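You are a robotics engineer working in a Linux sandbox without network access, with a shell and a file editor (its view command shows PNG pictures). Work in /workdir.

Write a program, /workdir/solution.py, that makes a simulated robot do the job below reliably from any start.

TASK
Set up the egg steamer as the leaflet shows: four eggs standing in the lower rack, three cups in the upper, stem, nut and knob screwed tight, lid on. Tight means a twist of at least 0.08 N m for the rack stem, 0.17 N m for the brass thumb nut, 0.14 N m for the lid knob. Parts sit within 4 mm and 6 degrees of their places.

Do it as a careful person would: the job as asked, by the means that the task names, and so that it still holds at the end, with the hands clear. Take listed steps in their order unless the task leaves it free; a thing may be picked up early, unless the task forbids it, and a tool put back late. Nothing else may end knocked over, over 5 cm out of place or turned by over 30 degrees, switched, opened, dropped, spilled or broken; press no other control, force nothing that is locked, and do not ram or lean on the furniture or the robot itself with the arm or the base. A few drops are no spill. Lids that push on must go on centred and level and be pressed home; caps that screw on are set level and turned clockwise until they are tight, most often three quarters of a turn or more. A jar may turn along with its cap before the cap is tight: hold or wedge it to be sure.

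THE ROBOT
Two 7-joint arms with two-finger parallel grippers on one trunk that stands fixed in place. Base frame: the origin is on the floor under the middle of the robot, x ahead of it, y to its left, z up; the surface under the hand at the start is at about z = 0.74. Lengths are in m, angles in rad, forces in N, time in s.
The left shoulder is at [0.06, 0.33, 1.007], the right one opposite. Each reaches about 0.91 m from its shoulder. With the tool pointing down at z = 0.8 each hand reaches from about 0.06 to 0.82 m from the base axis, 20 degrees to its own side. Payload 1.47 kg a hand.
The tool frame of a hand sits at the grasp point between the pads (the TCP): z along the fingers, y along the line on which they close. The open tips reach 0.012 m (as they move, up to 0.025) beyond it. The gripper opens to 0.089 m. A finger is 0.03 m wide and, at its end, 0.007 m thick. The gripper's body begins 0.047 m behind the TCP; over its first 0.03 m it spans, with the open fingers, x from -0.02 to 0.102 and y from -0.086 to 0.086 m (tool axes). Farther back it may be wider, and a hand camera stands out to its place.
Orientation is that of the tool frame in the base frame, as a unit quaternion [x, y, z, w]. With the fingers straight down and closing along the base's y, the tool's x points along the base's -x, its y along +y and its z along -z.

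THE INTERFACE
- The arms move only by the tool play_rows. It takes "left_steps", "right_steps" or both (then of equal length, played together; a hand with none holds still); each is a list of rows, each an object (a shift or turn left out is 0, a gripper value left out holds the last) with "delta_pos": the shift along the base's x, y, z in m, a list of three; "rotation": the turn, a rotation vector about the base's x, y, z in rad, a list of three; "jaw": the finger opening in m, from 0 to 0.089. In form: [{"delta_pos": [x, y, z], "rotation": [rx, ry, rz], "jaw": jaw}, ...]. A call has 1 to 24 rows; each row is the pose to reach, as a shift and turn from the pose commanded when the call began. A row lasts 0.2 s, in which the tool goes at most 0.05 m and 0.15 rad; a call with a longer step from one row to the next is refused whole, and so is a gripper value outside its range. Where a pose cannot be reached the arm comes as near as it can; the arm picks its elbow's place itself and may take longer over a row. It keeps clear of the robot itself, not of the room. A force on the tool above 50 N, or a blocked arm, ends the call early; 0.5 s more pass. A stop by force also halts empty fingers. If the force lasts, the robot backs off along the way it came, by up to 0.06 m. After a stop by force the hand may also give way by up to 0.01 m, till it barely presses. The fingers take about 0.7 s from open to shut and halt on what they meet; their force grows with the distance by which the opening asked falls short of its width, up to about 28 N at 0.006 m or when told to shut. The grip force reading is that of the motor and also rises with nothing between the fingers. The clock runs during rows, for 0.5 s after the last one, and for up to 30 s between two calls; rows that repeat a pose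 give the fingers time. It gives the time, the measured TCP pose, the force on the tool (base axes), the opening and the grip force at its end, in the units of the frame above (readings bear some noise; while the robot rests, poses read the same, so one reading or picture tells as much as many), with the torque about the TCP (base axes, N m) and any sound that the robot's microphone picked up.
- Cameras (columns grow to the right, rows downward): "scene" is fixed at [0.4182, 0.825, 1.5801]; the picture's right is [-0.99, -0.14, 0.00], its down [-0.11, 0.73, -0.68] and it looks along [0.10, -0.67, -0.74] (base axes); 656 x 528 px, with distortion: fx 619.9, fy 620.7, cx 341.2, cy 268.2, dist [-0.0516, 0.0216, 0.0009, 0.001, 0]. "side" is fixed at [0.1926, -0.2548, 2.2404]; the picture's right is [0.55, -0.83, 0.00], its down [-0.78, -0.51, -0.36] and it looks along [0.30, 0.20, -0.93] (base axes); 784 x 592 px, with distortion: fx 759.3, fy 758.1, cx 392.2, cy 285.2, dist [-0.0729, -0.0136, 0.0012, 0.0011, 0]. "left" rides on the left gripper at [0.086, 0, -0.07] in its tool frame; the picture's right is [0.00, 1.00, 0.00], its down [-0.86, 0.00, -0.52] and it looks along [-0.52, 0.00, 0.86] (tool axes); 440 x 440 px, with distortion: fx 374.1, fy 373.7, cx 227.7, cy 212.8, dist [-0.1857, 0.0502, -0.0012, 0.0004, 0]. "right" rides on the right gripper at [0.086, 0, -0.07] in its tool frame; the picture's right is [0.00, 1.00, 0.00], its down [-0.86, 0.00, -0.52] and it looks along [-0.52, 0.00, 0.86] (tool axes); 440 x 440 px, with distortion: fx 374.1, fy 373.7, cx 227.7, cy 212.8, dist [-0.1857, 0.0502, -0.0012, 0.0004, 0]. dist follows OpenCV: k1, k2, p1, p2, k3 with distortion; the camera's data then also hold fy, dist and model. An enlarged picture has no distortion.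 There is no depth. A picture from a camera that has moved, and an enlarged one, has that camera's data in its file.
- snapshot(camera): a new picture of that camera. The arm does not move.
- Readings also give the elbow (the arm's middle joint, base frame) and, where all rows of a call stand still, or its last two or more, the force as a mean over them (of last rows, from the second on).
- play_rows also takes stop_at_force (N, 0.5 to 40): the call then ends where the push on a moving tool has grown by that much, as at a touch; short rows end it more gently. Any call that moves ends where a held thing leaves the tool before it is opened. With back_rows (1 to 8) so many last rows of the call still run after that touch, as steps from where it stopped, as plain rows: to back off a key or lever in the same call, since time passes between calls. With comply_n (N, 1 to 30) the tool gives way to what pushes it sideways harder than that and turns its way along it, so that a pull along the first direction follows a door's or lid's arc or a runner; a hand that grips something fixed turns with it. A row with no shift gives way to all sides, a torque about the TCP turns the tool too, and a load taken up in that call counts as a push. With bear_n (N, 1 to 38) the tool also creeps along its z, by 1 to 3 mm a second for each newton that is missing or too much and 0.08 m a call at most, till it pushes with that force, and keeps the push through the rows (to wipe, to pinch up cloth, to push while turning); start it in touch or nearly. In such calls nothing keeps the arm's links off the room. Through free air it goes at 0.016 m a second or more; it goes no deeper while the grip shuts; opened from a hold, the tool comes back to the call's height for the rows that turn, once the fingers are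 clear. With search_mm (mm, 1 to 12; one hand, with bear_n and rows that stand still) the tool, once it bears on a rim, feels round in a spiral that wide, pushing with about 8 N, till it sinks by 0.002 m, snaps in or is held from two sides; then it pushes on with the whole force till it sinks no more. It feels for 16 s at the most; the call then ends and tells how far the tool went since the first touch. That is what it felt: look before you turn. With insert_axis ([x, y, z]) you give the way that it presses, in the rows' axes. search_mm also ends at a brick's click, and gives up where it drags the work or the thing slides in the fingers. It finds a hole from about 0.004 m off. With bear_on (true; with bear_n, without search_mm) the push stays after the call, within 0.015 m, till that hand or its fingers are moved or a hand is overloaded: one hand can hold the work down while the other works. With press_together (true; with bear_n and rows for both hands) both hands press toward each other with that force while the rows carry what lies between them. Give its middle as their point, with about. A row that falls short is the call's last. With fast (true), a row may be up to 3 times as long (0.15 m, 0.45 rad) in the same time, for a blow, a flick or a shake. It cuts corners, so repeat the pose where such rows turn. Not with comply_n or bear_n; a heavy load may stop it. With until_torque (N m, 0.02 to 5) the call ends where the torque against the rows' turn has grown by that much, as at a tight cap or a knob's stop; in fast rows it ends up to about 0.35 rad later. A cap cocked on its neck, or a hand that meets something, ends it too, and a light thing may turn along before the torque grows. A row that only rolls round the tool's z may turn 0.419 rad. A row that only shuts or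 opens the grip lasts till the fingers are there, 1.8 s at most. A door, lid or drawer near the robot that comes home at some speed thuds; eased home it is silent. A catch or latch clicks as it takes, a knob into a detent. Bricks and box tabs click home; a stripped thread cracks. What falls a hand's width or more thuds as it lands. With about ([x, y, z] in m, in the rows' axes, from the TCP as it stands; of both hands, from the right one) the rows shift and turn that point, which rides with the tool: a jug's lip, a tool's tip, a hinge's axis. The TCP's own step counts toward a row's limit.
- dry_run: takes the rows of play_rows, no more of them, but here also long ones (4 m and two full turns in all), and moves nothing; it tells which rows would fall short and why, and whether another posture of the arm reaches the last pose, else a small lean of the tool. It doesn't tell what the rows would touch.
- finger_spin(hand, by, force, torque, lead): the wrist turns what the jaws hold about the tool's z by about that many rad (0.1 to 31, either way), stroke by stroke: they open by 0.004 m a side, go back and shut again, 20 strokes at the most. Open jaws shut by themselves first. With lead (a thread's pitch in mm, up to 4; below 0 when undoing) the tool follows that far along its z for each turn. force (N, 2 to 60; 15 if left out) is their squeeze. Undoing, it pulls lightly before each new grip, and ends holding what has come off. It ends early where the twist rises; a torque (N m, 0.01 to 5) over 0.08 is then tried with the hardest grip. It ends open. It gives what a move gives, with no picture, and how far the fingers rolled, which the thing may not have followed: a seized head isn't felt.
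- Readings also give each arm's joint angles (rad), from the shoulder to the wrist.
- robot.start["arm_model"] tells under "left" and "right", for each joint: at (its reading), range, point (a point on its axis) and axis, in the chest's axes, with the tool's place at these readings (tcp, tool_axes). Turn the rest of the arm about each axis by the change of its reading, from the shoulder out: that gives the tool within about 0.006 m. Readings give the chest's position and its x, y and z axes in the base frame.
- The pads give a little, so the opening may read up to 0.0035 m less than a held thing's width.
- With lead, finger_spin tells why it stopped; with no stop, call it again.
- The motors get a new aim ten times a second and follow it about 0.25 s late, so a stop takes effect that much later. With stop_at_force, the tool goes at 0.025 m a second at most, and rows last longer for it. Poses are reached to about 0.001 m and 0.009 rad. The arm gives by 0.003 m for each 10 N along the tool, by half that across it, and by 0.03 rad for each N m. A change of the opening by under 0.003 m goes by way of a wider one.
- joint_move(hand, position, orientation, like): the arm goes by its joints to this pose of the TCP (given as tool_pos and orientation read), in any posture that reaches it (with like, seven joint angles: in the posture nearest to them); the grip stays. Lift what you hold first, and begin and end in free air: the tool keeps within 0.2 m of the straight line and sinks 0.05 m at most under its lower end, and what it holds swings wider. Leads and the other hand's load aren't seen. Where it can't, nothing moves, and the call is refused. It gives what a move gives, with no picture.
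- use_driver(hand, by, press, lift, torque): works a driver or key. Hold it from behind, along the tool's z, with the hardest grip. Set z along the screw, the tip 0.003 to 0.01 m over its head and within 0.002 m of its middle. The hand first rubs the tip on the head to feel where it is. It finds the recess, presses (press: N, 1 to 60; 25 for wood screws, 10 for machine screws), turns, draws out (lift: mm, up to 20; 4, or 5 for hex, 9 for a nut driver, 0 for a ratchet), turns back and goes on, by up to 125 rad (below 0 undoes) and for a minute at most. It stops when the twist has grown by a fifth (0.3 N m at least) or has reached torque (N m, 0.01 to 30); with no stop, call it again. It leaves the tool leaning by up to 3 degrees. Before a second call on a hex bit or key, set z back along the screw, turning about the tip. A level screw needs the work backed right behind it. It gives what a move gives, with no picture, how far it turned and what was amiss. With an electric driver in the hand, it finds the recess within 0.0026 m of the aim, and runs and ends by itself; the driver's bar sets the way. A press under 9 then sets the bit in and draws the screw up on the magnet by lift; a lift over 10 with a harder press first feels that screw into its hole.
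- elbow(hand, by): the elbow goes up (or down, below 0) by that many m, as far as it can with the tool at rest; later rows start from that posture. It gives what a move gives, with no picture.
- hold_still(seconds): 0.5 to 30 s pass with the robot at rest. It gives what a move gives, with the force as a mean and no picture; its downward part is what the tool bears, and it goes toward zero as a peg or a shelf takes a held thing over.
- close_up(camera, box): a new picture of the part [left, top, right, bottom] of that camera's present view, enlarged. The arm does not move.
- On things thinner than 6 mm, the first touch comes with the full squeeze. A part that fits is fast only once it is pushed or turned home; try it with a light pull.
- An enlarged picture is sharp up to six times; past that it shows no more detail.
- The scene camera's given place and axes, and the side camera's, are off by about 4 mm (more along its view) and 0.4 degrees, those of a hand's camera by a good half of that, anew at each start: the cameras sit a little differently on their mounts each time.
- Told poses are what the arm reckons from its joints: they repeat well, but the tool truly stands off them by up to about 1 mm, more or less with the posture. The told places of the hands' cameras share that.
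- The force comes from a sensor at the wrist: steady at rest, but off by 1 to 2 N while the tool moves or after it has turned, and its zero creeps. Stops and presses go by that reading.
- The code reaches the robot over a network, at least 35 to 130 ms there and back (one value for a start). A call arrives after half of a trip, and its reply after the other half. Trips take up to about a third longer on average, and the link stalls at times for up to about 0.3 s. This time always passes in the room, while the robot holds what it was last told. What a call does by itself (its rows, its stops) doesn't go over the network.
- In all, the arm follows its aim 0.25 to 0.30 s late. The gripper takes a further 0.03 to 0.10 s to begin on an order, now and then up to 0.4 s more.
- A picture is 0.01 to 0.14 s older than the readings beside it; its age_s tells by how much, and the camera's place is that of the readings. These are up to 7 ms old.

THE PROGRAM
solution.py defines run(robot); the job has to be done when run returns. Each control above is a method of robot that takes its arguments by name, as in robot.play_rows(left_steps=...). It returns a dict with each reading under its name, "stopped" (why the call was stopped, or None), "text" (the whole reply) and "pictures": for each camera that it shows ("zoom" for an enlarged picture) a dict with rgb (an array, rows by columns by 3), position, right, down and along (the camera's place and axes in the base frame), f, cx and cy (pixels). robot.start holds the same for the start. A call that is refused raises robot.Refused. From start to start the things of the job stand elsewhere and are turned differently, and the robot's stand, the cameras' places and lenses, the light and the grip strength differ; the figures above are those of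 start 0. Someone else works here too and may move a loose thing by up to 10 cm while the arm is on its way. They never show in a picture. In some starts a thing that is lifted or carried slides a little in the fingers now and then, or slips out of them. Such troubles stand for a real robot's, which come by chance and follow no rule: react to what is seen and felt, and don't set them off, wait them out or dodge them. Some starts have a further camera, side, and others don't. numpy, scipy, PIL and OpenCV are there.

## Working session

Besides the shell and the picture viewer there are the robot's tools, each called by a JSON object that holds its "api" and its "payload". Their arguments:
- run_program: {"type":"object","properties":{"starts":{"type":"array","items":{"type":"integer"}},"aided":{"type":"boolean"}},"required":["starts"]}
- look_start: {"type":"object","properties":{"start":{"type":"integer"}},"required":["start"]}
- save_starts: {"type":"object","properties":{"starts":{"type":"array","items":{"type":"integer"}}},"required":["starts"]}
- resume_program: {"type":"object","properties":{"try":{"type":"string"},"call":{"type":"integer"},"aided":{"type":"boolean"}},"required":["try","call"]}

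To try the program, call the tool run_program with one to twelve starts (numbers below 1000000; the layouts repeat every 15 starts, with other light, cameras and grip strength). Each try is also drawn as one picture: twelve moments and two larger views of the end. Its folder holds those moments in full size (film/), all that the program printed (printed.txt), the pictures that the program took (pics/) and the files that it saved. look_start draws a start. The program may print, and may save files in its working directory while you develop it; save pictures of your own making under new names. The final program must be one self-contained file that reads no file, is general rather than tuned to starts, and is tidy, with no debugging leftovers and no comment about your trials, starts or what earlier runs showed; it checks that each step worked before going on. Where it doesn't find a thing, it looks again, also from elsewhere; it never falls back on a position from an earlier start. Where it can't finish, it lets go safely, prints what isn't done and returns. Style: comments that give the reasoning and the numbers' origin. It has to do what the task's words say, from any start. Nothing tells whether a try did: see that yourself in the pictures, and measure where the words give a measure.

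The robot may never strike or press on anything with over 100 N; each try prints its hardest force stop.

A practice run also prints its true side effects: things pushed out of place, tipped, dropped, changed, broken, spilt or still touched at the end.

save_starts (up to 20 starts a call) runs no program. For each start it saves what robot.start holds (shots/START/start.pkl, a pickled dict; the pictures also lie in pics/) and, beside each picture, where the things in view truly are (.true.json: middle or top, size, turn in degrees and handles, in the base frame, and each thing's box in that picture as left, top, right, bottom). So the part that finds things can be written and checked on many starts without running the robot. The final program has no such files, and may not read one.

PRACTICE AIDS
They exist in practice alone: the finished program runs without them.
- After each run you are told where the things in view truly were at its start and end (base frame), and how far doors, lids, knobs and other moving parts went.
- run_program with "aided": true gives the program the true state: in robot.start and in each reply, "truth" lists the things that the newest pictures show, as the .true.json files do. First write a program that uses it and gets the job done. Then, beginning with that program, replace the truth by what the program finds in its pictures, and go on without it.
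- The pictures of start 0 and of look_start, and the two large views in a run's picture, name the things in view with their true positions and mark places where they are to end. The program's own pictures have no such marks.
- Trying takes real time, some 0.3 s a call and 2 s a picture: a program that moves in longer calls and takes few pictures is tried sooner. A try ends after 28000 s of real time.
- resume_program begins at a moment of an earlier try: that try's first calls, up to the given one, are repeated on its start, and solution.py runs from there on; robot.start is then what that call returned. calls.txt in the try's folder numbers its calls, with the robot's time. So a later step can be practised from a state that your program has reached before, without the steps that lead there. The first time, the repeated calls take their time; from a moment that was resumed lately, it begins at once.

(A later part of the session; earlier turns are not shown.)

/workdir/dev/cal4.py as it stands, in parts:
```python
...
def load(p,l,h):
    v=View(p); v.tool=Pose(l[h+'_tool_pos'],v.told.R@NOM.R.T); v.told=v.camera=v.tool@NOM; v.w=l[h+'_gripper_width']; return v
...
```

```bash
cd /workdir && cat dev/src/20_vision.py; cat dev/show.py
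```

```text
# ---------------------------------------------------------------------------------------------------------------
# Pictures, and fitting shapes to their edges.
# ---------------------------------------------------------------------------------------------------------------

class View:
    """A picture with its camera. The camera's frame has x to the right, y down and z along the view."""

    def __init__(self, picture, wood=None):
        self.rgb = picture["rgb"]
        axes = np.stack([picture["right"], picture["down"], picture["along"]], 1)
        self.camera = self.told = Pose(picture["position"], Rotation.from_matrix(axes).as_matrix())
        self.focal = np.array([picture["f"], picture.get("fy", picture["f"])], float)
        self.centre = np.array([picture["cx"], picture["cy"]], float)
        self.dist = np.array(picture.get("dist", np.zeros(5)), float)
        self.size = np.array(self.rgb.shape[1::-1])
        self.blocked = np.zeros(self.rgb.shape[:2], np.uint8)
        self.smooth = cv2.GaussianBlur(self.rgb.astype(np.float32), (0, 0), 0.8)
        self._directions, self._tints = {}, None
        # Red over green and green over blue, as logarithms, hardly change between sun and shade.
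        logs = np.log(self.smooth + 8)
        self.chroma, self.light = logs[..., :2] - logs[..., 1:], logs[..., 1]
        self.wood = self.wood_chroma() if wood is None else wood

    def wood_chroma(self):
        """The table's colour, which shows this camera's cast. It is about (0.23, 0.34), give or take 0.1."""
        alike = self.chroma[(np.abs(self.chroma - [0.25, 0.42]) < [0.2, 0.27]).all(2)]
        return np.median(alike, 0) if len(alike) > 5000 else np.array([0.23, 0.34])

    def tint(self, name):
        """How much each pixel has this colour, from 0 to 1. Against the table, eggs stand at (0.33, 0.30), cups and
        brass at (0.1, 0.7), and all that is white, grey or black at (-0.21, -0.33)."""
        if self._tints is None:
            red, yellow = np.moveaxis(self.chroma - self.wood, 2, 0).astype(np.float32)
            grey = ramp(-red - yellow, 0.2, 0.35)
            darker = np.float32(np.median(self.light[self.blocked == 0])) - self.light
            self._tints = {"brown": ramp(red, 0.08, 0.18) * ramp(red - yellow, -0.3, -0.15),
                           "yellow": ramp(yellow - np.maximum(red, 0), 0.1, 0.25),
                           "grey": grey, "black": grey * ramp(darker, 0.3, 0.6)}
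        return self._tints[name]

    def specks(self, size):
        """How much each pixel differs in brightness from most of those within `size` pixels, from 0 to 1."""
        light = (45 * self.light).astype(np.uint8)
        return ramp(cv2.absdiff(light, cv2.medianBlur(light, int(size) | 1)) / np.float32(45), 0.06, 0.25)

    def project(self, points, camera=None):
        q = (camera or self.camera).into(points)
        depth = np.maximum(q[..., 2], 1e-3)
        x, y = q[..., 0] / depth, q[..., 1] / depth
        if self.dist.any():
            k1, k2, p1, p2, k3 = self.dist
            r2 = np.minimum(x * x + y * y, 1.2)  # the lens model folds back far outside the picture
            gain = 1 + r2 * (k1 + r2 * (k2 + r2 * k3))
            x, y = (x * gain + 2 * p1 * x * y + p2 * (r2 + 2 * x * x),
                    y * gain + 2 * p2 * x * y + p1 * (r2 + 2 * y * y))
        return np.stack([x, y], -1) * self.focal + self.centre

    def rays(self, pixels):
        matrix = np.array([[self.focal[0], 0, self.centre[0]], [0, self.focal[1], self.centre[1]], [0, 0, 1]])
        flat = cv2.undistortPoints(np.array(pixels, float).reshape(-1, 1, 2), matrix, self.dist)[:, 0]
        return unit(np.c_[flat, np.ones(len(flat))]) @ self.camera.R.T

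    def on_plane(self, pixels, z):
        rays = self.rays(pixels)
        return self.camera.p + rays * ((z - self.camera.p[2]) / np.minimum(rays[:, 2], -1e-3))[:, None]

    def pixel_size(self, point):
        return max(self.camera.into(point)[2], 0.02) / self.focal[0]

    def shows(self, pixels, margin=2):
        inside = ((pixels >= margin) & (pixels <= self.size - 1 - margin)).all(-1)
        index = np.clip(pixels, 0, self.size - 1).round().astype(int)
        return inside & (self.blocked[index[..., 1], index[..., 0]] == 0)

    def block(self, corners):
        """Leaves out the part of the picture that a convex body (a finger) covers."""
        corners = corners[self.camera.into(corners)[:, 2] > 0.01]
        if len(corners) > 2:
            hull = cv2.convexHull(np.clip(self.project(corners), -9000, 9000).round().astype(np.int32))
            cv2.fillConvexPoly(self.blocked, hull, 1)

    def sample(self, image, pixels):
        flat = pixels.reshape(-1, pixels.shape[-2], 2).astype(np.float32)
        values = cv2.remap(image, flat, None, cv2.INTER_LINEAR, borderMode=cv2.BORDER_REPLICATE)
        return values.reshape(pixels.shape[:-1] + image.shape[2:])

    def directions(self, blur):
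        """Edge strength times (cos, sin) of twice the edge's angle: light-on-dark and dark-on-light count alike, as
        steel mirrors its surroundings, and clutter averages to nothing."""
        if blur not in self._directions:
            gx, gy = (cv2.Scharr(self.smooth, -1, *d, scale=1 / 32) for d in ((1, 0), (0, 1)))
            xx, yy, xy = (gx * gx).mean(2), (gy * gy).mean(2), (gx * gy).mean(2)
            floor = (FAINT + FAINT_SHARE * self.smooth.mean(2)) ** 2
            field = np.dstack([xx - yy, 2 * xy]) / (xx + yy + floor)[..., None]
            field[self.blocked > 0] = 0
            self._directions[blur] = cv2.GaussianBlur(field, (0, 0), blur) if blur else field
        return self._directions[blur]

    def outline(self, shape, pose, spacing, plain=False):
        """The part's edges every `spacing` pixels: points (own frame), their pixels, and the edges' normals there."""
        own, along = shape.edges(pose.into(self.camera.p), spacing * self.pixel_size(pose.out(shape.middle)), plain)
        pixels = self.project(pose.out(own))
        return own, pixels, unit(self.project(pose.out(own + 1e-4 * along)) - pixels)[:, ::-1] * [1, -1]

    def sees(self, points, others=()):
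        seen = self.shows(self.project(points)) & (self.camera.into(points)[:, 2] > 0.02)
        sight = unit(points - self.camera.p)
        for other in others:
            way = other.middle - self.camera.p
            near = seen & (way @ way - (sight @ way) ** 2 < (1.5 * other.shape.radius + other.shape.middle[2]) ** 2)
            if near.any():
                seen[near] = ~other.shape.hides(other.pose.into(points[near]), other.pose.into(self.camera.p))
        return seen


# An edge counts half where the picture changes by this many levels a pixel, plus this share of its brightness:
# about three times the grain.
FAINT, FAINT_SHARE = 1.5, 0.015


class Edges:
    """The picture's edge peaks along the normals of one part's outline, in one view."""

    def __init__(self, view, shape, pose, reach, plain=False, others=()):
        self.view = view
        outline = view.outline(shape, pose, 4.0, plain)
        seen = view.sees(pose.out(outline[0]), others)
        self.own, self.pixels, self.normals = (a[seen] for a in outline)
        self.count = len(self.own)
        self.seen = self.count / max(len(seen), 1)
        if not self.count:
            return
        steps = np.arange(-np.ceil(reach) - 2, np.ceil(reach) + 2.1, 0.5)
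        line = self.pixels[:, None] + steps[:, None] * self.normals[:, None]
        along = self.normals[:, None, ::-1] * [1, -1]
        left, middle, right = (view.sample(view.smooth, line + k * along) for k in (-1, 0, 1))
        colour = (left + middle + right) / 3
        across = np.sqrt(((colour[:, 2:] - colour[:, :-2]) ** 2).mean(2))
        sideways = np.sqrt(((right - left)[:, 1:-1] ** 2).mean(2)) / 2
        floor = FAINT + FAINT_SHARE * colour[:, 1:-1].mean(2)
        a, b, c = across[:, :-2], across[:, 1:-1], across[:, 2:]
        strength = (across ** 2 / (across ** 2 + floor ** 2 + 6 * sideways ** 2))[:, 1:-1]
        self.strength = np.where((b > a) & (b >= c) & view.shows(line[:, 2:-2], 1), strength, 0)
        self.offsets = steps[2:-2] + 0.25 * np.clip((a - c) / np.minimum(a - 2 * b + c, -1e-6), -1, 1)

    def moved(self, pose, camera=None):
        """How far each point lies along its normal when the part or the camera has this pose."""
        return ((self.view.project(pose.out(self.own), camera) - self.pixels) * self.normals).sum(1)

    def pull(self, moved, width):
        """For each point: the way to the peaks within about `width` pixels, and how much that counts."""
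        gap = self.offsets - moved[:, None]
        weight = self.strength ** 2 * np.exp(-0.5 * (gap / width) ** 2)
        total = weight.sum(1)
        return (weight * gap).sum(1) / np.maximum(total, 1e-9), total / (total + 0.15)

    def support(self, moved, width=1.0):
        """For each point: how strong an edge lies on it, from 0 to 1."""
        return (self.strength * np.exp(-0.5 * ((self.offsets - moved[..., None]) / width) ** 2)).max(-1)


def settle(residuals, state, apply, priors, widths, total=0.0):
    """Gauss-Newton on the pulls of the edges, which reach less and less far. residuals(state) lists (Edges, offsets);
    priors are the sizes that the steps are expected to have in all (zero holds one fixed), of which `total` is already
    made. Gives the state and the new total."""
    free, probes = np.flatnonzero(priors), 1e-5 * np.eye(len(priors))
    total = total + np.zeros(len(priors))
    for width in widths:
        now = residuals(state)
        gap, weight = (np.concatenate(a) for a in zip(*(edges.pull(moved, width) for edges, moved in now)))
        base = np.concatenate([moved for _, moved in now])
        slopes = np.stack([np.concatenate([moved for _, moved in residuals(apply(state, probes[k]))]) - base
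                           for k in free], 1) / 1e-5
        weighted = slopes * (weight / (2 * width ** 2))[:, None]  # halved: neighbouring points share their errors
        step = np.zeros(len(priors))
        step[free] = np.linalg.solve(weighted.T @ slopes + np.diag(priors[free] ** -2.0),
                                     weighted.T @ gap - total[free] / priors[free] ** 2)
        state, total = apply(state, step), total + step
    return state, total


class Thing:
    """A part somewhere. score tells how well the pictures bear that out, seen how much of its outline they show (1 is
    one whole outline)."""

    def __init__(self, shape, pose, score=0.0, seen=0.0):
        self.shape, self.pose, self.score, self.seen = shape, pose, score, seen
        self.place = None  # in the steamer, once it is there

    @property
    def middle(self):
        return self.pose.out(self.shape.middle)

    def apart(self, other):
        return np.linalg.norm((self.middle - other.middle)[:2])


def showing(views, shape, pose, most=5):
    """The views whose field comes within the part's size of it, those that have it nearest their middle first."""
    middle = pose.out(shape.middle)
    off = [np.abs(view.project(middle) - view.size / 2).max() - shape.radius / view.pixel_size(middle)
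           if view.camera.into(middle)[2] > 0.03 else np.inf for view in views]
    return [views[k] for k in np.argsort(off)[:most] if off[k] < views[k].size[0] / 2]


def judge(shape, pose, views, others=(), plain=False):
    """The share of the outline that lies on edges, lessened where the colour inside is wrong. Each view counts by how
    much of the outline it shows, and a tenth of an outline is added as unsupported, so that a scrap proves little."""
    support = seen = 0.0
    for view in showing(views, shape, pose):
        edges = Edges(view, shape, pose, 2, plain, others)
        if edges.count:
            share = edges.support(np.zeros(edges.count)).mean()
            if shape.tint:
                points = pose.out(shape.inner)
                points = points[view.sees(points, others)]
                if len(points):
                    share *= 0.3 + 0.7 * view.sample(view.tint(shape.tint), view.project(points)[None]).mean()
            support, seen = support + share * edges.seen, seen + edges.seen
    return Thing(shape, pose, support / (seen + 0.1), seen)


def fit(shape, pose, views, priors, others=(), axes=np.eye(3), plain=False):
    """Moves the part onto its edges from a few pixels off. priors (mm and degrees) say how far it may be expected to
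    shift along `axes` and to turn about them."""
    priors, total = np.array(priors, float) * np.repeat([MM, DEG], 3), 0.0

    def apply(pose, step):
        return pose.turned(turn(axes @ step[3:]), pose.out(shape.middle)).shifted(axes @ step[:3])

    for reach, widths in ((7, (3, 2.5, 2)), (4, (1.5, 1.5, 1)), (3, (1, 1))):
        found = [Edges(view, shape, pose, reach, plain, others) for view in showing(views, shape, pose)]
        found = [edges for edges in found if edges.count]
        if found:
            pose, total = settle(lambda pose: [(edges, edges.moved(pose)) for edges in found], pose, apply, priors,
                                 widths, total)
    return judge(shape, pose, views, others, plain)


def match(shape, pose, shifts, views, step, others=(), plain=False):
    """For each shift of the pose, `step` apart: how well the pictures' edges run along the outline, roughly."""
    total, count = np.zeros(len(shifts)), np.zeros(len(shifts))
    for view in showing(views, shape, pose, 3):
        own, pixels, normals = view.outline(shape, pose, 5.0, plain)
        usable = np.flatnonzero(view.sees(pose.out(own), others) | ~view.shows(pixels))
        usable = usable[::1 + len(usable) // 90]
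        if len(usable):
            pixels = view.project(pose.out(own[usable]) + shifts[:, None])
            blur = float(np.clip(round(0.5 * step / view.pixel_size(pose.out(shape.middle)) + 0.4), 1, 6))
            x, y = normals[usable].T
            along = (view.sample(view.directions(blur), pixels) * np.c_[x * x - y * y, 2 * x * y]).sum(2)
            shown = view.shows(pixels)
            total, count = total + (along * shown).mean(1), count + shown.mean(1)
    return total / (count + 0.3)


def best_match(shape, poses, shifts, views, step, others=(), plain=False, keep=1):
    """The `keep` poses that match best, each at its best shift."""
    scores = np.array([match(shape, pose, shifts, views, step, others, plain) for pose in poses])
    return [poses[k].shifted(shifts[scores[k].argmax()]) for k in np.argsort(-scores.max(1))[:keep]]


def align(views, things):
    """Each hand's camera is also turned by some tenths of a degree, about the pads by which its place was set. Views of
    the same large parts from different sides tell by how much. Gives the corrected mounts."""
    sides = sorted({view.side for view in views})
    pads = CAMERA.into([0, 0, 0.005])

    def apply(state, step):
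        turns, shifts = step[:3 * len(sides)].reshape(-1, 3), step[3 * len(sides):].reshape(-1, 3)
        return ({side: state[0][side].turned(turn(by), pads) for side, by in zip(sides, turns)},
                [pose.shifted(by) for pose, by in zip(state[1], shifts)])

    state = {view.side: view.told.inverse() @ view.camera for view in views}, [thing.pose for thing in things]
    priors, total = np.r_[np.full(3 * len(sides), 0.25 * DEG), np.tile([3 * MM, 3 * MM, 0], len(things))], 0.0
    for reach, widths in ((5, (2, 2, 1.5)), (3, (1, 1))):
        found = [(k, Edges(view, thing.shape, state[1][k], reach, others=things[:k] + things[k + 1:]))
                 for k, thing in enumerate(things) for view in showing(views, thing.shape, thing.pose)]
        state, total = settle(lambda state: [(edges, edges.moved(state[1][k], edges.view.told @ state[0][edges.view.side]))
                                             for k, edges in found if edges.count], state, apply, priors, widths, total)
        for view in views:
            view.camera = view.told @ state[0][view.side]
    for thing, pose in zip(things, state[1]):
        thing.pose = pose
    return state[0]
"""python3 dev/show.py run v1 v2 ... -> /tmp/m.png montage of saved looks with outlines"""
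exec(open('/workdir/dev/dv.py').read())
SH={s.name:s for s in list(NEEDED)+[TRAY,LEAFLET,EGG_HOLDER]}
def thing(x): return None if x is None else Thing(SH[x[0]],Pose(x[1],x[2]),x[3])
_arms={}
def load_view(run,n):
    d=pickle.load(open(f'/workdir/runs/{run}/v{n:03d}.pkl','rb'))
    if not _arms:
        class RB: start=pickle.load(open('/workdir/shots/0/start.pkl','rb'))
        _arms.update({s:Arm(RB,s) for s in ('left','right')})
    a=_arms[d['side']]; a.pose=Pose(d['p'],d['R']); a.width=d['width']; a.mount=Pose(*d['mount']); a.wood=d['wood']; a.load=thing(d['load'])
    class R2:
        def snapshot(camera): return {'pictures':{camera:d['picture']}}
    a.robot=R2; v=a.look(); v.d=d; v.arm=a; v.things=[thing(x) for x in d['things']]; v.load=a.load
    return v
def sheet(ims,cols=3,out='/tmp/m.png'):
    ims=ims+[0*ims[0]]*(-len(ims)%cols)
    cv2.imwrite(out,np.vstack([np.hstack(ims[k:k+cols]) for k in range(0,len(ims),cols)]))
if __name__=='__main__':
    ims=[]
    for n in sys.argv[2:]:
        v=load_view(sys.argv[1],int(n.rstrip('r')))
        items=[(t.shape,t.pose) for t in v.things if t.shape in NEEDED]+([(v.load.shape,v.tool@v.load.pose)] if v.load else [])
        im=draw(v,[] if n.endswith('r') else [i for i in items if v.camera.into(i[1].p)[2]>0.03]); cv2.putText(im,n,(5,20),0,0.7,(0,0,255),2); ims.append(im)
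    sheet(ims,min(3,len(ims)))
```

```bash
cd /workdir && awk '/STEP 16/{p=1} p' runs/020_start0/dev.log | cut -c1-200 | head -50; for s in 16 18 19 20 21; do echo == $s; awk '/STEP 16/{p=1} /STEP 17/{p=0} p' runs/020_start$s/dev.log | cut -c1-200; done
```

```text
[430 876s] STEP 16 bring lid
[434 890s]   examine [88] ring s0.70 at [649.7  29.9 825.7] tilt 0.4/0 ERR [-0.3  0.9  0.7]
[436 893s]   examine [89] lid s0.82 at [ 583.2 -311.9  765. ] tilt 0.0/0 ERR [0.2 0.1 0. ]
[436 893s]   plan r c3.0 h0 l7 > h30 l7 off-0 d1.5 gaps10,10 to [649.5  29.9 858.7]
[438 896s]   last look [90] s0.77 seen 0.88 [-0.3  0.2]
[441 900s] SETBACK the fingers missed the lid
[444 906s]   examine [91] ring s0.74 at [649.8  30.1 825.7] tilt 0.4/0 ERR [-0.2  1.1  0.7]
[446 909s]   examine [92] lid s0.83 at [ 585.3 -312.2  765. ] tilt 0.0/0 ERR [ 0.3 -0.2  0. ]
[446 909s]   plan r c3.0 h0 l7 > h30 l7 off-0 d1.5 gaps10,10 to [649.6  30.  858.7]
[448 911s]   last look [93] s0.75 seen 0.88 [-0.3  0.1]
[451 916s] SETBACK the fingers missed the lid
[454 921s]   examine [94] ring s0.76 at [649.6  29.8 825.7] tilt 0.4/0 ERR [-0.4  0.8  0.7]
[456 925s]   examine [95] lid s0.83 at [ 587.9 -312.1  765. ] tilt 0.0/0 ERR [ 0.9 -0.1  0. ]
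[456 925s]   plan r c2.9 h0 l7 > h30 l7 off-0 d1.5 gaps10,10 to [649.4  29.7 858.7]
[458 927s]   last look [96] s0.78 seen 0.87 [-0.2  0.1]
[461 932s] SETBACK the fingers missed the lid
[464 937s]   examine [97] ring s0.72 at [649.6  29.7 825.7] tilt 0.4/0 ERR [-0.4  0.7  0.7]
[466 941s]   examine [98] lid s0.81 at [ 590.4 -311.9  765. ] tilt 0.0/0 ERR [0.4 0.1 0. ]
[466 941s]   plan r c2.9 h0 l7 > h30 l7 off-0 d1.5 gaps10,10 to [649.4  29.7 858.7]
[468 943s]   last look [99] s0.77 seen 0.88 [-0.6 -0.2]
[471 948s] SETBACK the fingers missed the lid
[474 953s]   examine [100] ring s0.72 at [649.7  29.9 825.7] tilt 0.4/0 ERR [-0.3  0.9  0.7]
[476 956s]   examine [101] lid s0.83 at [ 591.9 -311.7  765. ] tilt 0.0/0 ERR [-0.1  0.3  0. ]
[476 956s]   plan r c3.0 h0 l7 > h30 l7 off-0 d1.5 gaps10,10 to [649.4  29.9 858.7]
[478 959s]   last look [102] s0.79 seen 0.88 [-0.2  0.2]
[481 964s] SETBACK the fingers missed the lid
[484 969s]   examine [103] ring s0.74 at [649.6  29.9 825.7] tilt 0.4/0 ERR [-0.4  0.9  0.7]
[486 972s]   examine [104] lid s0.82 at [ 594.7 -311.7  765. ] tilt 0.0/0 ERR [0.7 0.3 0. ]
[486 972s]   plan r c2.9 h0 l7 > h30 l7 off-0 d1.5 gaps10,10 to [649.4  29.8 858.7]
[488 975s]   last look [105] s0.78 seen 0.87 [-0.4 -0. ]
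[491 980s] SETBACK the fingers missed the lid
[494 985s]   examine [106] ring s0.75 at [649.7  30.  825.7] tilt 0.4/0 ERR [-0.3  1.   0.7]
[496 988s]   examine [107] lid s0.78 at [ 597.9 -312.3  765. ] tilt 0.0/0 ERR [ 0.9 -0.3  0. ]
[496 988s]   plan r c3.0 h0 l7 > h30 l7 off-0 d1.5 gaps10,10 to [649.5  29.9 858.7]
[498 991s]   last look [108] s0.78 seen 0.87 [-0.8  0.3]
[501 996s] SETBACK the fingers missed the lid
[504 1001s]   examine [109] ring s0.74 at [649.8  29.7 825.7] tilt 0.4/0 ERR [-0.2  0.7  0.7]
[506 1004s]   examine [110] lid s0.82 at [ 600.1 -311.6  765. ] tilt 0.0/0 ERR [0.1 0.4 0. ]
[506 1004s]   plan r c2.9 h0 l7 > h30 l7 off-0 d1.5 gaps10,10 to [649.6  29.7 858.7]
[508 1007s]   last look [111] s0.79 seen 0.87 [-0.5  0.1]
[511 1012s] SETBACK the fingers missed the lid
[511 1012s] FAILURE the lid can't be brought to its place
[513 1017s] DONE
== 16
[575 1003s] STEP 16 bring lid
[577 1005s]   examine [80] ring s0.80 at [649.2 -69.9 825.1] tilt 0.2/0 ERR [-0.8  0.1  0.1]
[579 1009s]   examine [81] lid s0.83 at [ 582.7 -412.2  765. ] tilt 0.0/0 ERR [-0.3 -0.2  0. ]
[579 1009s]   plan r c0.0 h-15 l0 > h30 l0 off0 d3.5 gaps10,10 to [649.1 -69.9 858.1]
[581 1011s]   last look [82] s0.67 seen 0.84 [-0.3  0.2]
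[583 1014s]   took w23.6 f26 off[ 0.5 -0.5  2.3]
[586 1019s]   hold [83] moved [0.4 0.4 0.3] turned [-0.2  0.2  0. ] at [648.7 -70.  917.7] tilt 0.1/0 ERR [-0.3 -0.  -0.3]
[586 1019s]   on ring at [649.2 -69.9 825.1] tilt 0.2/0 ERR [-0.8  0.1  0.1]
[588 1024s]   lower -> -0.5 xy [ 0.1 -0.1] F [0.  0.  0.7]
[592 1028s]   examine [84] lid s0.80 at [649.3 -70.  879.1] tilt 0.2/0 ERR [-0.7  0.   0.1]
[592 1028s]   sits True off [ 0.  -0.3 -0.3] yaw 0.0 at [649.1 -70.2 878.8] tilt 0.4/0 ERR [-0.9 -0.2 -0.2]
== 18
[466 890s] STEP 16 bring lid
[470 903s]   examine [86] ring s0.78 at [615.6 -31.9 825.3] tilt 0.3/0 ERR [-0.4  0.1  0.3]
[472 906s]   examine [87] lid s0.85 at [ 583.3 -361.8  765. ] tilt 0.0/0 ERR [0.3 0.2 0. ]
[472 906s]   plan r c0.0 h0 l0 > h32 l0 off0 d3.5 gaps10,10 to [615.4 -32.  858.3]
[474 908s]   last look [88] s0.77 seen 0.85 [-0.6 -0. ]
[476 912s]   took w23.9 f21 off[ 0.8 -0.2  2.6]
[479 916s]   hold [89] moved [0.3 0.2 0.3] turned [-0.1  0.3  0. ] at [614.9 -32.1 917.6] tilt 0.2/0 ERR [-0.1 -0.1 -0.4]
[479 916s]   on ring at [615.6 -31.9 825.3] tilt 0.3/0 ERR [-0.4  0.1  0.3]
[481 921s]   lower -> -0.3 xy [ 0.5 -0.4] F [ 0.  -0.4  0.8]
[485 925s]   examine [90] lid s0.82 at [616.3 -32.1 879.3] tilt 0.1/0 ERR [ 0.3 -0.1  0.3]
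[485 925s]   sits True off [ 0.6 -0.3 -0.2] yaw 0.0 at [616.1 -32.3 879.1] tilt 0.4/0 ERR [ 0.1 -0.3  0.1]
== 19
[417 842s] STEP 16 bring lid
[420 851s]   examine [81] ring s0.78 at [650.6 -18.7 825.1] tilt 0.2/0 ERR [-0.4  0.3  0.1]
[422 855s]   examine [82] lid s0.82 at [ 582.6 -361.9  765. ] tilt 0.0/0 ERR [-0.4  0.1  0. ]
[422 855s]   plan r c0.8 h0 l0 > h29 l0 off0 d3.5 gaps10,10 to [650.4 -18.7 858.1]
[424 857s]   last look [83] s0.72 seen 0.85 [0.1 0. ]
[426 860s]   took w24.0 f28 off[ 0.2 -0.1  2.6]
[429 865s]   hold [84] moved [0.2 0.2 0.2] turned [-0.1  0.1  0. ] at [650.7 -18.6 917.4] tilt 0.3/0 ERR [-0.3 -0.6 -0.6]
[429 865s]   on ring at [650.6 -18.7 825.1] tilt 0.2/0 ERR [-0.4  0.3  0.1]
[431 871s]   lower -> -0.2 xy [-0.4  0. ] F [ 0.  -0.1  0.7]
[435 875s]   examine [85] lid s0.69 at [649.9 -18.7 879.1] tilt 0.0/0 ERR [-1.1 -0.7  0.1]
[435 875s]   sits True off [-0.5  0.  -0.7] yaw 0.0 at [649.9 -18.7 878.4] tilt 0.2/0 ERR [-1.1 -0.7 -0.6]
== 20
[426 877s] STEP 16 bring lid
[428 880s]   examine [86] ring s0.78 at [654.9 -59.3 825.4] tilt 0.3/0 ERR [-0.1 -0.3  0.4]
[430 883s]   examine [87] lid s0.84 at [ 581.1 -413.8  765. ] tilt 0.0/0 ERR [0.1 0.2 0. ]
[430 883s]   plan r c0.3 h-15 l0 > h31 l0 off0 d3.5 gaps10,10 to [654.8 -59.3 858.4]
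[432 885s]   last look [88] s0.75 seen 0.81 [0.1 0.3]
[434 889s]   took w23.5 f28 off[ 0.1 -0.7  2.8]
[437 893s]   hold [89] moved [0.2 0.6 0.2] turned [-0.   0.3 -0. ] at [655.6 -58.7 917.6] tilt 0.1/0 ERR [-0.4  0.3 -0.4]
[437 893s]   on ring at [654.9 -59.3 825.4] tilt 0.3/0 ERR [-0.1 -0.3  0.4]
[439 899s]   lower -> -0.6 xy [0.7 0.1] F [-0.3  0.2  0.5]
[443 903s]   examine [90] lid s0.77 at [655.9 -59.6 879.4] tilt 0.1/0 ERR [-0.1 -0.6  0.4]
[443 903s]   sits True off [ 0.8 -0.4 -0.2] yaw 0.0 at [655.6 -59.7 879.2] tilt 0.5/0 ERR [-0.4 -0.7  0.2]
== 21
[483 925s] STEP 16 bring lid
[485 927s]   examine [96] ring s0.74 at [631.7 -69.2 825.2] tilt 0.3/0 ERR [-0.3 -0.2  0.2]
[487 930s]   examine [97] lid s0.82 at [ 573.8 -398.5  765. ] tilt 0.0/0 ERR [-0.2 -0.5  0. ]
[487 930s]   plan r c0.0 h-15 l0 > h29 l0 off0 d3.5 gaps10,10 to [631.6 -69.3 858.2]
[489 932s]   last look [98] s0.72 seen 0.82 [-0.   0.4]
[491 935s]   took w23.6 f28 off[ 0.3 -0.8  2.5]
[494 940s]   hold [99] moved [0.3 0.7 0.3] turned [-0.1  0.1  0. ] at [631.5 -69.5 917.1] tilt 0.5/0 ERR [-0.5 -0.5  0.1]
[494 940s]   on ring at [631.7 -69.2 825.2] tilt 0.3/0 ERR [-0.3 -0.2  0.2]
[496 945s]   lower -> -0.5 xy [-0.5 -0.2] F [-0.4 -0.7  1.3]
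[500 949s]   examine [100] lid s0.74 at [631.5 -68.9 879.2] tilt 0.1/0 ERR [0.5 0.1 0.2]
[500 949s]   sits True off [-0.2  0.3 -0.4] yaw 0.0 at [631.4 -69.  878.8] tilt 0.2/0 ERR [ 0.4 -0.  -0.2]
```

```bash
cd /workdir && for s in 18 19; do echo == $s; grep -E "STEP|took|plan" runs/020_start$s/dev.log | sed 's/^\[[0-9]* [0-9]*s\]//; s/ to \[.*//' | paste -sd' ' | sed 's/STEP/\n/g' | cut -c1-260; done; sed -n 436,443p runs/020_start0/calls.txt | cut -c1-300; python3 dev/show.py 020_start0 90 89 && python3 - <<'E'
import cv2
im=cv2.imread('/tmp/m.png'); print(im.shape)
E
```

```text
== 18
 
 1 survey   
 2 bring egg rack    plan l c0.7 h-44 l2 > h-34 l0 off-0 d10.0 gaps10,10    took w15.5 f21 off[-0.1 -0.3 -0.3]  
 3 bring stem    plan r c1.2 h0 l7 > h29 l7 off-0 d14.0 gaps10,10    took w14.9 f21 off[-0.4  0.   0.4]  
 4 screw stem  
 5 bring egg    plan l c1.8 h-15 l7 > h61 l7 off5 d13.0 gaps10,10    took w41.8 f12 off[-0.1  0.2  0.9]  
 6 bring egg    plan r c1.4 h45 l7 > h136 l8 off0 d13.0 gaps10,10    took w43.7 f16 off[-0.1  0.1  0.1]  
 7 bring egg    plan l c2.4 h-15 l7 > h-119 l8 off5 d13.0 gaps10,10    took w43.7 f17 off[-0.8  0.2 -0.5]  
 8 bring egg    plan l c0.7 h74 l9 > h-29 l0 off-0 d13.0 gaps10,10    took w42.8 f12 off[ 0.1  0.3 -0.2]    plan r c3.0 h95 l6 > h-37 l7 off5 d13.0 gaps10,10    took w43.1 f12 off[-0.3 -0.3 -0.6]  
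 9 bring ring    plan r c0.0 h0 l0 > h16 l0 off0 d15.0 gaps10,10    took w3.1 f19 off[-0.2  0.7 -0.6]  
 10 bring cup rack    plan l c0.5 h-30 l0 > h-29 l0 off0 d6.0 gaps10,10    took w17.7 f21 off[-0.7  0.  -0.4]  
 11 bring nut    plan r c7.8 h15 l30 > h1 l30 off-5 d2.0 gaps10,10    took w26.0 f21 off[0.  0.2 0.4]  
 12 screw nut  
 13 bring cup    plan r c1.3 h0 l0 > h-2 l0 off0 d4.0 gaps10,10    took w53.3 f21 off[ 0.1 -0.1 -0.3]  
 14 bring cup    plan l c6.9 h-15 l37 > h45 l37 off-0 d10.0 gaps10,10    took w53.3 f21 off[ 0.1 -0.4 -0.5]    plan l c0.8 h-65 l0 > h-66 l0 off0 d4.0 gaps10,10    took w53.9 f21 off[ 0.2 -0.   0.1]  
 15 bring cup    plan l c2.7 h0 l0 > h-122 l0 off0 d4.0 gaps10,10    took w53.6 f21 off[-0.1 -0.7  0.7]  
 16 bring lid    plan r c0.0 h0 l0 > h32 l0 off0 d3.5 gaps10,10    took w23.9 f21 off[ 0.8 -0.2  2.6]  
 17 bring knob    plan r c1.1 h-60 l7 > h32 l7 off0 d11.0 gaps10,10    took w35.7 f21 off[-0.7  0.2 -0.4]  
 18 screw knob
== 19
 
 1 survey   
 2 bring egg rack    plan l c0.5 h-5 l0 > h-5 l0 off0 d10.0 gaps10,10    took w16.0 f28 off[-0.7 -0.6 -0.5]  
 3 bring stem    plan r c1.2 h0 l7 > h30 l7 off-0 d14.0 gaps10,10    took w14.8 f28 off[-0.4  0.1  0.2]  
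 4 screw stem  
 5 bring egg    plan l c3.2 h-15 l0 > h42 l0 off0 d6.0 gaps10,10    took w42.4 f13 off[-0.6  0.1 -0.6]  
 6 bring egg    plan l c3.0 h-60 l0 > h-18 l0 off0 d13.0 gaps10,3    took w43.2 f16 off[-0.3  0.2 -0.4]  
 7 bring egg    plan l c2.3 h-45 l7 > h-123 l8 off5 d13.0 gaps10,10    took w43.2 f17 off[ 0.4 -0.4 -0.2]  
 8 bring egg    plan l c3.5 h-46 l2 > h-13 l30 off0 d8.5 gaps10,10    took w42.4 f14 off[-0.6  0.4 -0.1]    plan r c3.5 h-16 l7 > h-37 l8 off0 d13.0 gaps10,10    took w42.4 f13 off[ 0.  -0.1  0.3]  
 9 bring ring    plan r c0.0 h0 l0 > h14 l0 off0 d15.0 gaps10,10    took w3.2 f25 off[0.2 0.3 0.2]  
 10 bring cup rack    plan l c1.1 h-15 l0 > h-15 l0 off0 d6.0 gaps10,10    took w18.0 f28 off[0.2 0.1 0.6]  
 11 bring nut    plan r c7.0 h-15 l30 > h0 l30 off-9 d5.0 gaps10,10    took w26.0 f28 off[-0.6  0.1  0.7]  
 12 screw nut  
 13 bring cup    plan r c3.9 h75 l7 > h0 l7 off-5 d3.0 gaps10,10    took w54.0 f28 off[-0.3  0.   0. ]  
 14 bring cup    plan l c0.7 h0 l0 > h-60 l0 off0 d4.0 gaps10,10    took w52.0 f28 off[-0.2  0.1  1.1]  
 15 bring cup    plan l c5.1 h0 l7 > h45 l7 off-5 d3.0 gaps10,10    took w52.4 f28 off[ 0.   0.3 -0.3]  
 16 bring lid    plan r c0.8 h0 l0 > h29 l0 off0 d3.5 gaps10,10    took w24.0 f28 off[ 0.2 -0.1  2.6]  
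 17 bring knob    plan r c3.9 h-60 l22 > h29 l22 off0 d8.0 gaps10,10    took w35.6 f28 off[0.7 0.  0.4]  
 18 screw knob
436 893.0 s snapshot
437 895.5 s play_rows
438 895.6 s snapshot
439 897.6 s play_rows
440 898.8 s play_rows
441 900.5 s play_rows
442 902.2 s play_rows
443 905.5 s play_rows
(440, 880, 3)
```

View /tmp/m.png

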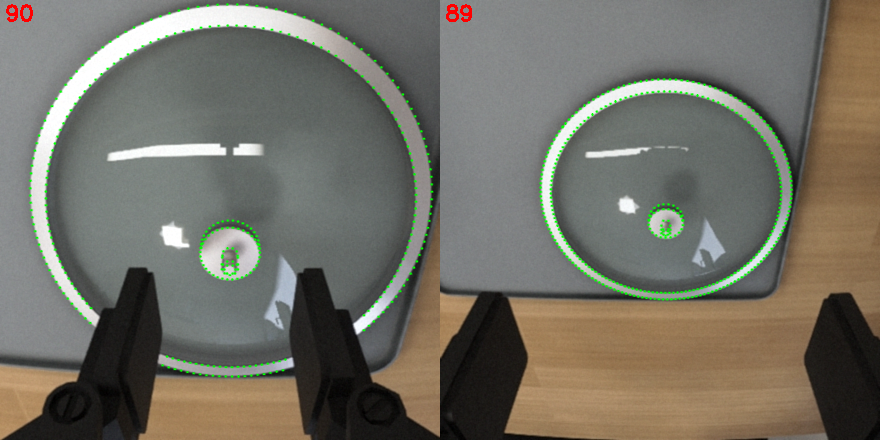

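```bash
cd /workdir && for s in 0 16 18 19 20 21; do echo == $s; awk '/STEP 4 /{p=1} /STEP 5 /{p=0} /STEP 10/{p=1} /STEP 13/{p=0} p' runs/020_start$s/dev.log | grep -E "tighten|sits|straighten|STEP 1[12]" | sed 's/^\[[0-9]* [0-9]*s\] *//; s/ at \[[^]]*\]//' | cut -c1-150; done; python3 - <<'E'
import json
t=json.load(open('/workdir/shots/0/pics/000_side.true.json')) if __import__('os').path.exists('/workdir/shots/0/pics/000_side.true.json') else None
if t:
    L=t if isinstance(t,list) else t.get('things',t)
    for x in L:
        if 'lid' in x['name'] or 'rack' in x['name']: print({k:v for k,v in x.items() if k!='box'})
E
ls runs/020_start18 | grep -v pkl
```

```text
== 0
tighten 7N -> 0.14 0 1 1 13 -1 -1
sits True off [-0.6  0.2 -0.3] yaw -0.1 tilt 0.1/0 ERR [-0.1 -0.6  0.2] dyaw 0.2
sits True off [ 0.6  0.5 -0.3] yaw 0.1 tilt 0.1/0 ERR [-0.9 -0.7 -0.3] dyaw 0.0
STEP 11 bring nut
sits True off [-0.1 -0.2  6.5] yaw 0.0 tilt 0.2/0 ERR [ 0.2  0.1 -0.3]
STEP 12 screw nut
tighten 7N -> 0.28 1 0 -3 5 2 -5 1 10 12 13 13 13 15 13 14 16 19 21 23 24 24 23 29 3 1
sits False off [ 1.2  1.1 -0.3] yaw -11.4 tilt 0.1/0 ERR [-1.3 -0.1 -0.3] dyaw -0.4
straighten
sits True off [ 2.3 -0.2 -0.4] yaw -0.7 tilt 0.1/0 ERR [-0.2 -0.3 -0.3] dyaw 0.2
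== 16
tighten 7N -> 0.01 6 8 6 9 8 8 8 9 8 9 9 10 9 10 9 10 10 10 10 10 8 9
tighten 7N -> 0.01 7 6 8 9 8 8 9 9 9 10 10 9 9 9 10 10 9 10 9 9
tighten 7N -> 0.13 6 7 7 15 17 18 20 8 7
sits True off [-0.3 -1.5 -0.8] yaw 0.5 tilt 0.2/0 ERR [-0.8 -0.5 -0.3] dyaw -0.1
sits True off [ 0.9 -0.2 -0. ] yaw 0.4 tilt 0.2/0 ERR [-0.1 -0.6 -0.6] dyaw -0.4
STEP 11 bring nut
sits True off [-0.2 -0.3  6.5] yaw 0.0 tilt 0.0/0 ERR [-0.4 -0.3 -0.6]
STEP 12 screw nut
tighten 7N -> 0.03 6 7 6 9 9 7 9 10 10 10 11 11 11 11 10 10 11 11 11 8 8
tighten 7N -> 0.02 6 7 3 9 7 8 4 5 9 9 10 9 10 10 10 10 10 10 10 7 8
tighten 7N -> 0.04 7 8 9 9 10 10 10 10 11 10 11 10 11 11 11 11 12 12 11 12 12 12 12 13 12 13 13 12 13 12 12 14 12 11 10
tighten 7N -> 0.04 7 6 6 10 10 10 10 10 10 10 11 10 10 11 11 11 11 12 12 12 12 12 12 13 12 12 13 12 13 12 9 12 9 9
tighten 7N -> 0.26 7 7 6 11 12 15 17 17 19 19 19 21 22 20 21 21 23 25 31 29 32 34 23 8
sits False off [ 1.3  1.3 -0.2] yaw -10.3 tilt 0.3/0 ERR [-0.6 -0.2 -0.7] dyaw -0.1
straighten
sits False off [ 2.   2.6 -0.3] yaw -1.9 tilt 0.3/0 ERR [-0.9  0.1 -0.8] dyaw 0.3
straighten
sits True off [ 1.7  1.  -0. ] yaw -0.1 tilt 0.3/0 ERR [-0.2 -0.5 -0.6] dyaw 0.1
== 18
tighten 7N -> 0.13 -1 1 3 13 2 0
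sits False off [-2.  -3.9 -0.7] yaw -2.6 tilt 0.0/0 ERR [-0.3  0.1 -0.2] dyaw 0.2
straighten
sits True off [ 0.3  0.4 -0.6] yaw -0.4 tilt 0.3/0 ERR [-0.   0.8 -0.1] dyaw -0.4
sits True off [-0.2  0.5 -1.4] yaw 0.1 tilt 0.2/0 ERR [-1.1 -0.3 -1.6] dyaw -0.2
STEP 11 bring nut
sits True off [-1.3  0.5  6.5] yaw -0.0 tilt 0.3/0 ERR [-0.3  0.2 -1.6]
STEP 12 screw nut
tighten 7N -> 0.13 -1 1 1 10 12 13 13 11 11 10 9 6 6 4 -1 0
tighten 10N -> 0.17 0 -1 6 14 15 13 17 13 5 10 6 2 1 4 4 0 0
tighten 13N -> 0.24 0 3 10 19 23 25 19 18 13 11 17 14 14 11 1 1
sits True off [-0.7 -1.4 -0.2] yaw -2.6 tilt 0.2/0 ERR [-0.6 -0.3 -0.5] dyaw 0.2
== 19
tighten 7N -> 0.13 -1 -1 1 13 5 0
sits True off [-0.6 -0.4 -1. ] yaw -3.2 tilt 0.1/0 ERR [ 0.  -0.4 -0.5] dyaw 0.1
sits True off [-0.6 -0.4  0.8] yaw 0.3 tilt 0.1/0 ERR [-0.9  0.9  0.2] dyaw 0.2
STEP 11 bring nut
sits True off [-0.1  0.   6.5] yaw 0.0 tilt 0.3/0 ERR [-0.9 -0.1  0.2]
STEP 12 screw nut
tighten 7N -> 0.29 0 0 -2 7 7 3 0 -5 2 8 10 11 10 14 12 12 13 15 18 16 18 21 18 24 21 23 24 27 -1 -2
sits False off [ 0.4 -1.1  0.1] yaw -16.1 tilt 0.6/0 ERR [-0.9  0.2 -0.5] dyaw -0.2
straighten
sits True off [ 0.8 -0.8  0. ] yaw 0.2 tilt 0.3/0 ERR [-0.5 -0.5 -0.7] dyaw 0.1
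== 20
tighten 7N -> 0.14 4 5 3 16 18 10 4
sits True off [ 0.1 -0.3 -0.3] yaw -0.5 tilt 0.1/0 ERR [-0.3 -0.3  0.2] dyaw -0.4
sits True off [ 0.2 -0.6 -0.9] yaw 0.4 tilt 0.1/0 ERR [-0.3  0.6 -0.9] dyaw -0.2
STEP 11 bring nut
sits True off [-0.1 -0.1  6.5] yaw 0.0 tilt 0.2/0 ERR [-0.5  0.1 -0.9]
STEP 12 screw nut
tighten 7N -> 0.25 3 2 -3 4 12 13 14 15 18 16 16 16 19 21 23 26 26 30 6 5
sits False off [-1.   0.1 -0.4] yaw -6.3 tilt 0.2/0 ERR [-0.5  0.3 -0.4] dyaw 0.1
straighten
sits True off [-0.7  0.3 -0.4] yaw 0.0 tilt 0.2/0 ERR [-1.1  0.6 -0.4] dyaw 0.4
== 21
tighten 7N -> 0.16 1 2 1 13 16 3 0
sits False off [ 1.1  1.4 -0.9] yaw 4.3 tilt 0.2/0 ERR [ 0.3  0.  -0.4] dyaw 0.2
straighten
sits True off [ 1.3  0.6 -0.9] yaw 0.8 tilt 0.0/0 ERR [-0.7  0.1 -0.4] dyaw 0.2
sits True off [0.2 0.6 0.6] yaw 0.2 tilt 0.1/0 ERR [ 1.4  0.4 -0. ] dyaw -0.1
STEP 11 bring nut
sits True off [-0.3 -0.1  6.5] yaw 0.0 tilt 0.4/0 ERR [-0.1  0.2 -0. ]
STEP 12 screw nut
tighten 7N -> 0.25 1 1 -2 5 2 9 12 14 14 16 18 20 22 27 13 2
sits False off [-2.6 -2.  -0.1] yaw -1.5 tilt 0.3/0 ERR [-0.4 -0.2 -0.7] dyaw 0.2
straighten
sits False off [-1.9 -2.3 -0. ] yaw 0.5 tilt 0.3/0 ERR [ 0.2 -0.5 -0.6] dyaw 0.2
straighten
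sits True off [-1.  -1.3  0.1] yaw -0.4 tilt 0.2/0 ERR [ 0.2 -0.5 -0.5] dyaw 0.3
{'name': 'egg rack', 'centre': [0.576, 0.378, 0.769], 'size': [0.166, 0.166, 0.051], 'yaw': -90.0, 'tilt': 0, 'foot_top_z': [0.744, 0.795]}
{'name': 'cup rack', 'centre': [0.724, 0.242, 0.752], 'size': [0.166, 0.166, 0.016], 'yaw': -90.0, 'tilt': 0, 'foot_top_z': [0.744, 0.76]}
{'name': 'glass steamer lid', 'centre': [0.583, -0.312, 0.765], 'size': [0.182, 0.182, 0.042], 'yaw': -90.0, 'tilt': 0, 'foot_top_z': [0.744, 0.786]}
{'name': 'rack stem', 'centre': [0.775, -0.355, 0.782], 'size': [0.015, 0.015, 0.077], 'yaw': -90.0, 'tilt': 0, 'foot_top_z': [0.744, 0.821]}
{'name': 'lid knob', 'centre': [0.888, -0.384, 0.753], 'size': [0.036, 0.036, 0.026], 'yaw': 107.0, 'tilt': 0, 'foot_top_z': [0.74, 0.766]}
{'name': 'grey lid tray', 'centre': [0.65, -0.25, 0.747], 'size': [0.32, 0.33, 0.015], 'yaw': -90.0, 'tilt': 0, 'foot_top_z': [0.74, 0.755]}
calls.txt
dev.log
film
film.png
pics
printed.txt
solution.py
```

```bash
cd /workdir && cat > /tmp/yaws.py <<'E'
import pickle,glob,sys
for run in sys.argv[1:]:
    print('==',run); last=None
    for f in sorted(glob.glob(f'runs/{run}/v*.pkl')):
        d=pickle.load(open(f,'rb')); T={t['name']:t for t in d['truth']}
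        if 'steamer pot' not in T: continue
        pot=T['steamer pot']
        row=tuple((n[:5],T[n]['yaw']) for n in ('egg rack','rack stem','cup rack','brass thumb nut') if n in T and abs(T[n]['centre'][0]-pot['centre'][0])<0.01 and abs(T[n]['centre'][1]-pot['centre'][1])<0.01)
        if row!=last and len(row)>=3: print(f[-7:-4],d['call'],'pot',pot['yaw'],*[f'{a}:{b}' for a,b in row])
        last=row
E
python3 /tmp/yaws.py 020_start0 020_start16 020_start18 020_start19 020_start20 020_start21 | uniq | head -50; grep -n "STEP 1[23]" runs/020_start{0,16,18,19,20,21}/dev.log | sed 's/.*start//'| paste -sd' '
```

```text
== 020_start0
068 250 pot -90.0 egg r:-90.0 rack :-53.0 cup r:-90.0
072 267 pot -90.0 egg r:-90.0 rack :-53.0 cup r:-90.0 brass:64.0
074 374 pot -90.0 egg r:-94.0 rack :-64.0 cup r:-101.0 brass:30.0
075 383 pot -90.0 egg r:-83.0 rack :-53.0 cup r:-91.0 brass:40.0
== 020_start16
056 266 pot -90.0 egg r:-89.0 rack :-34.0 cup r:-90.0
057 272 pot -90.0 egg r:-89.0 rack :-34.0 cup r:-89.0
060 282 pot -90.0 egg r:-89.0 rack :-34.0 cup r:-89.0 brass:113.0
062 497 pot -90.0 egg r:-90.0 rack :-45.0 cup r:-100.0 brass:82.0
063 506 pot -90.0 egg r:-81.0 rack :-36.0 cup r:-92.0 brass:90.0
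064 515 pot -90.0 egg r:-79.0 rack :-35.0 cup r:-90.0 brass:92.0
092 749 pot -90.0 egg r:-80.0 rack :-35.0 cup r:-90.0 brass:92.0
== 020_start18
062 245 pot -89.0 egg r:1.0 rack :-53.0 cup r:-89.0
066 261 pot -89.0 egg r:1.0 rack :-53.0 cup r:-89.0 brass:3.0
069 404 pot -89.0 egg r:4.0 rack :-56.0 cup r:-92.0 brass:-20.0
== 020_start19
061 234 pot -90.0 egg r:-93.0 rack :-56.0 cup r:-91.0
062 240 pot -90.0 egg r:-93.0 rack :-56.0 cup r:-90.0
065 250 pot -90.0 egg r:-93.0 rack :-56.0 cup r:-90.0 brass:147.0
066 258 pot -90.0 egg r:-93.0 rack :-57.0 cup r:-90.0 brass:147.0
067 362 pot -90.0 egg r:-103.0 rack :-72.0 cup r:-106.0 brass:108.0
068 371 pot -90.0 egg r:-86.0 rack :-56.0 cup r:-90.0 brass:124.0
== 020_start20
060 226 pot -90.0 egg r:-89.0 rack :-39.0 cup r:-89.0
067 256 pot -90.0 egg r:-89.0 rack :-39.0 cup r:-89.0 brass:-135.0
069 357 pot -90.0 egg r:-90.0 rack :-45.0 cup r:-96.0 brass:-161.0
070 366 pot -90.0 egg r:-84.0 rack :-39.0 cup r:-90.0 brass:-155.0
== 020_start21
072 280 pot -90.0 egg r:90.0 rack :-46.0 cup r:-90.0
076 298 pot -90.0 egg r:90.0 rack :-46.0 cup r:-90.0 brass:158.0
077 316 pot -90.0 egg r:90.0 rack :-45.0 cup r:-90.0 brass:157.0
078 405 pot -91.0 egg r:89.0 rack :-47.0 cup r:-92.0 brass:136.0
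079 414 pot -91.0 egg r:91.0 rack :-45.0 cup r:-90.0 brass:138.0
080 423 pot -91.0 egg r:90.0 rack :-46.0 cup r:-91.0 brass:137.0
0/dev.log:116:[275 574s] STEP 12 screw nut 0/dev.log:126:[383 795s] STEP 13 bring cup 16/dev.log:109:[290 546s] STEP 12 screw nut 16/dev.log:135:[515 890s] STEP 13 bring cup 18/dev.log:114:[271 540s] STEP 12 screw nut 18/dev.log:126:[404 781s] STEP 13 bring cup 19/dev.log:110:[258 533s] STEP 12 screw nut 19/dev.log:119:[371 757s] STEP 13 bring cup 20/dev.log:118:[264 535s] STEP 12 screw nut 20/dev.log:128:[366 767s] STEP 13 bring cup 21/dev.log:136:[316 599s] STEP 12 screw nut 21/dev.log:150:[423 819s] STEP 13 bring cup
```

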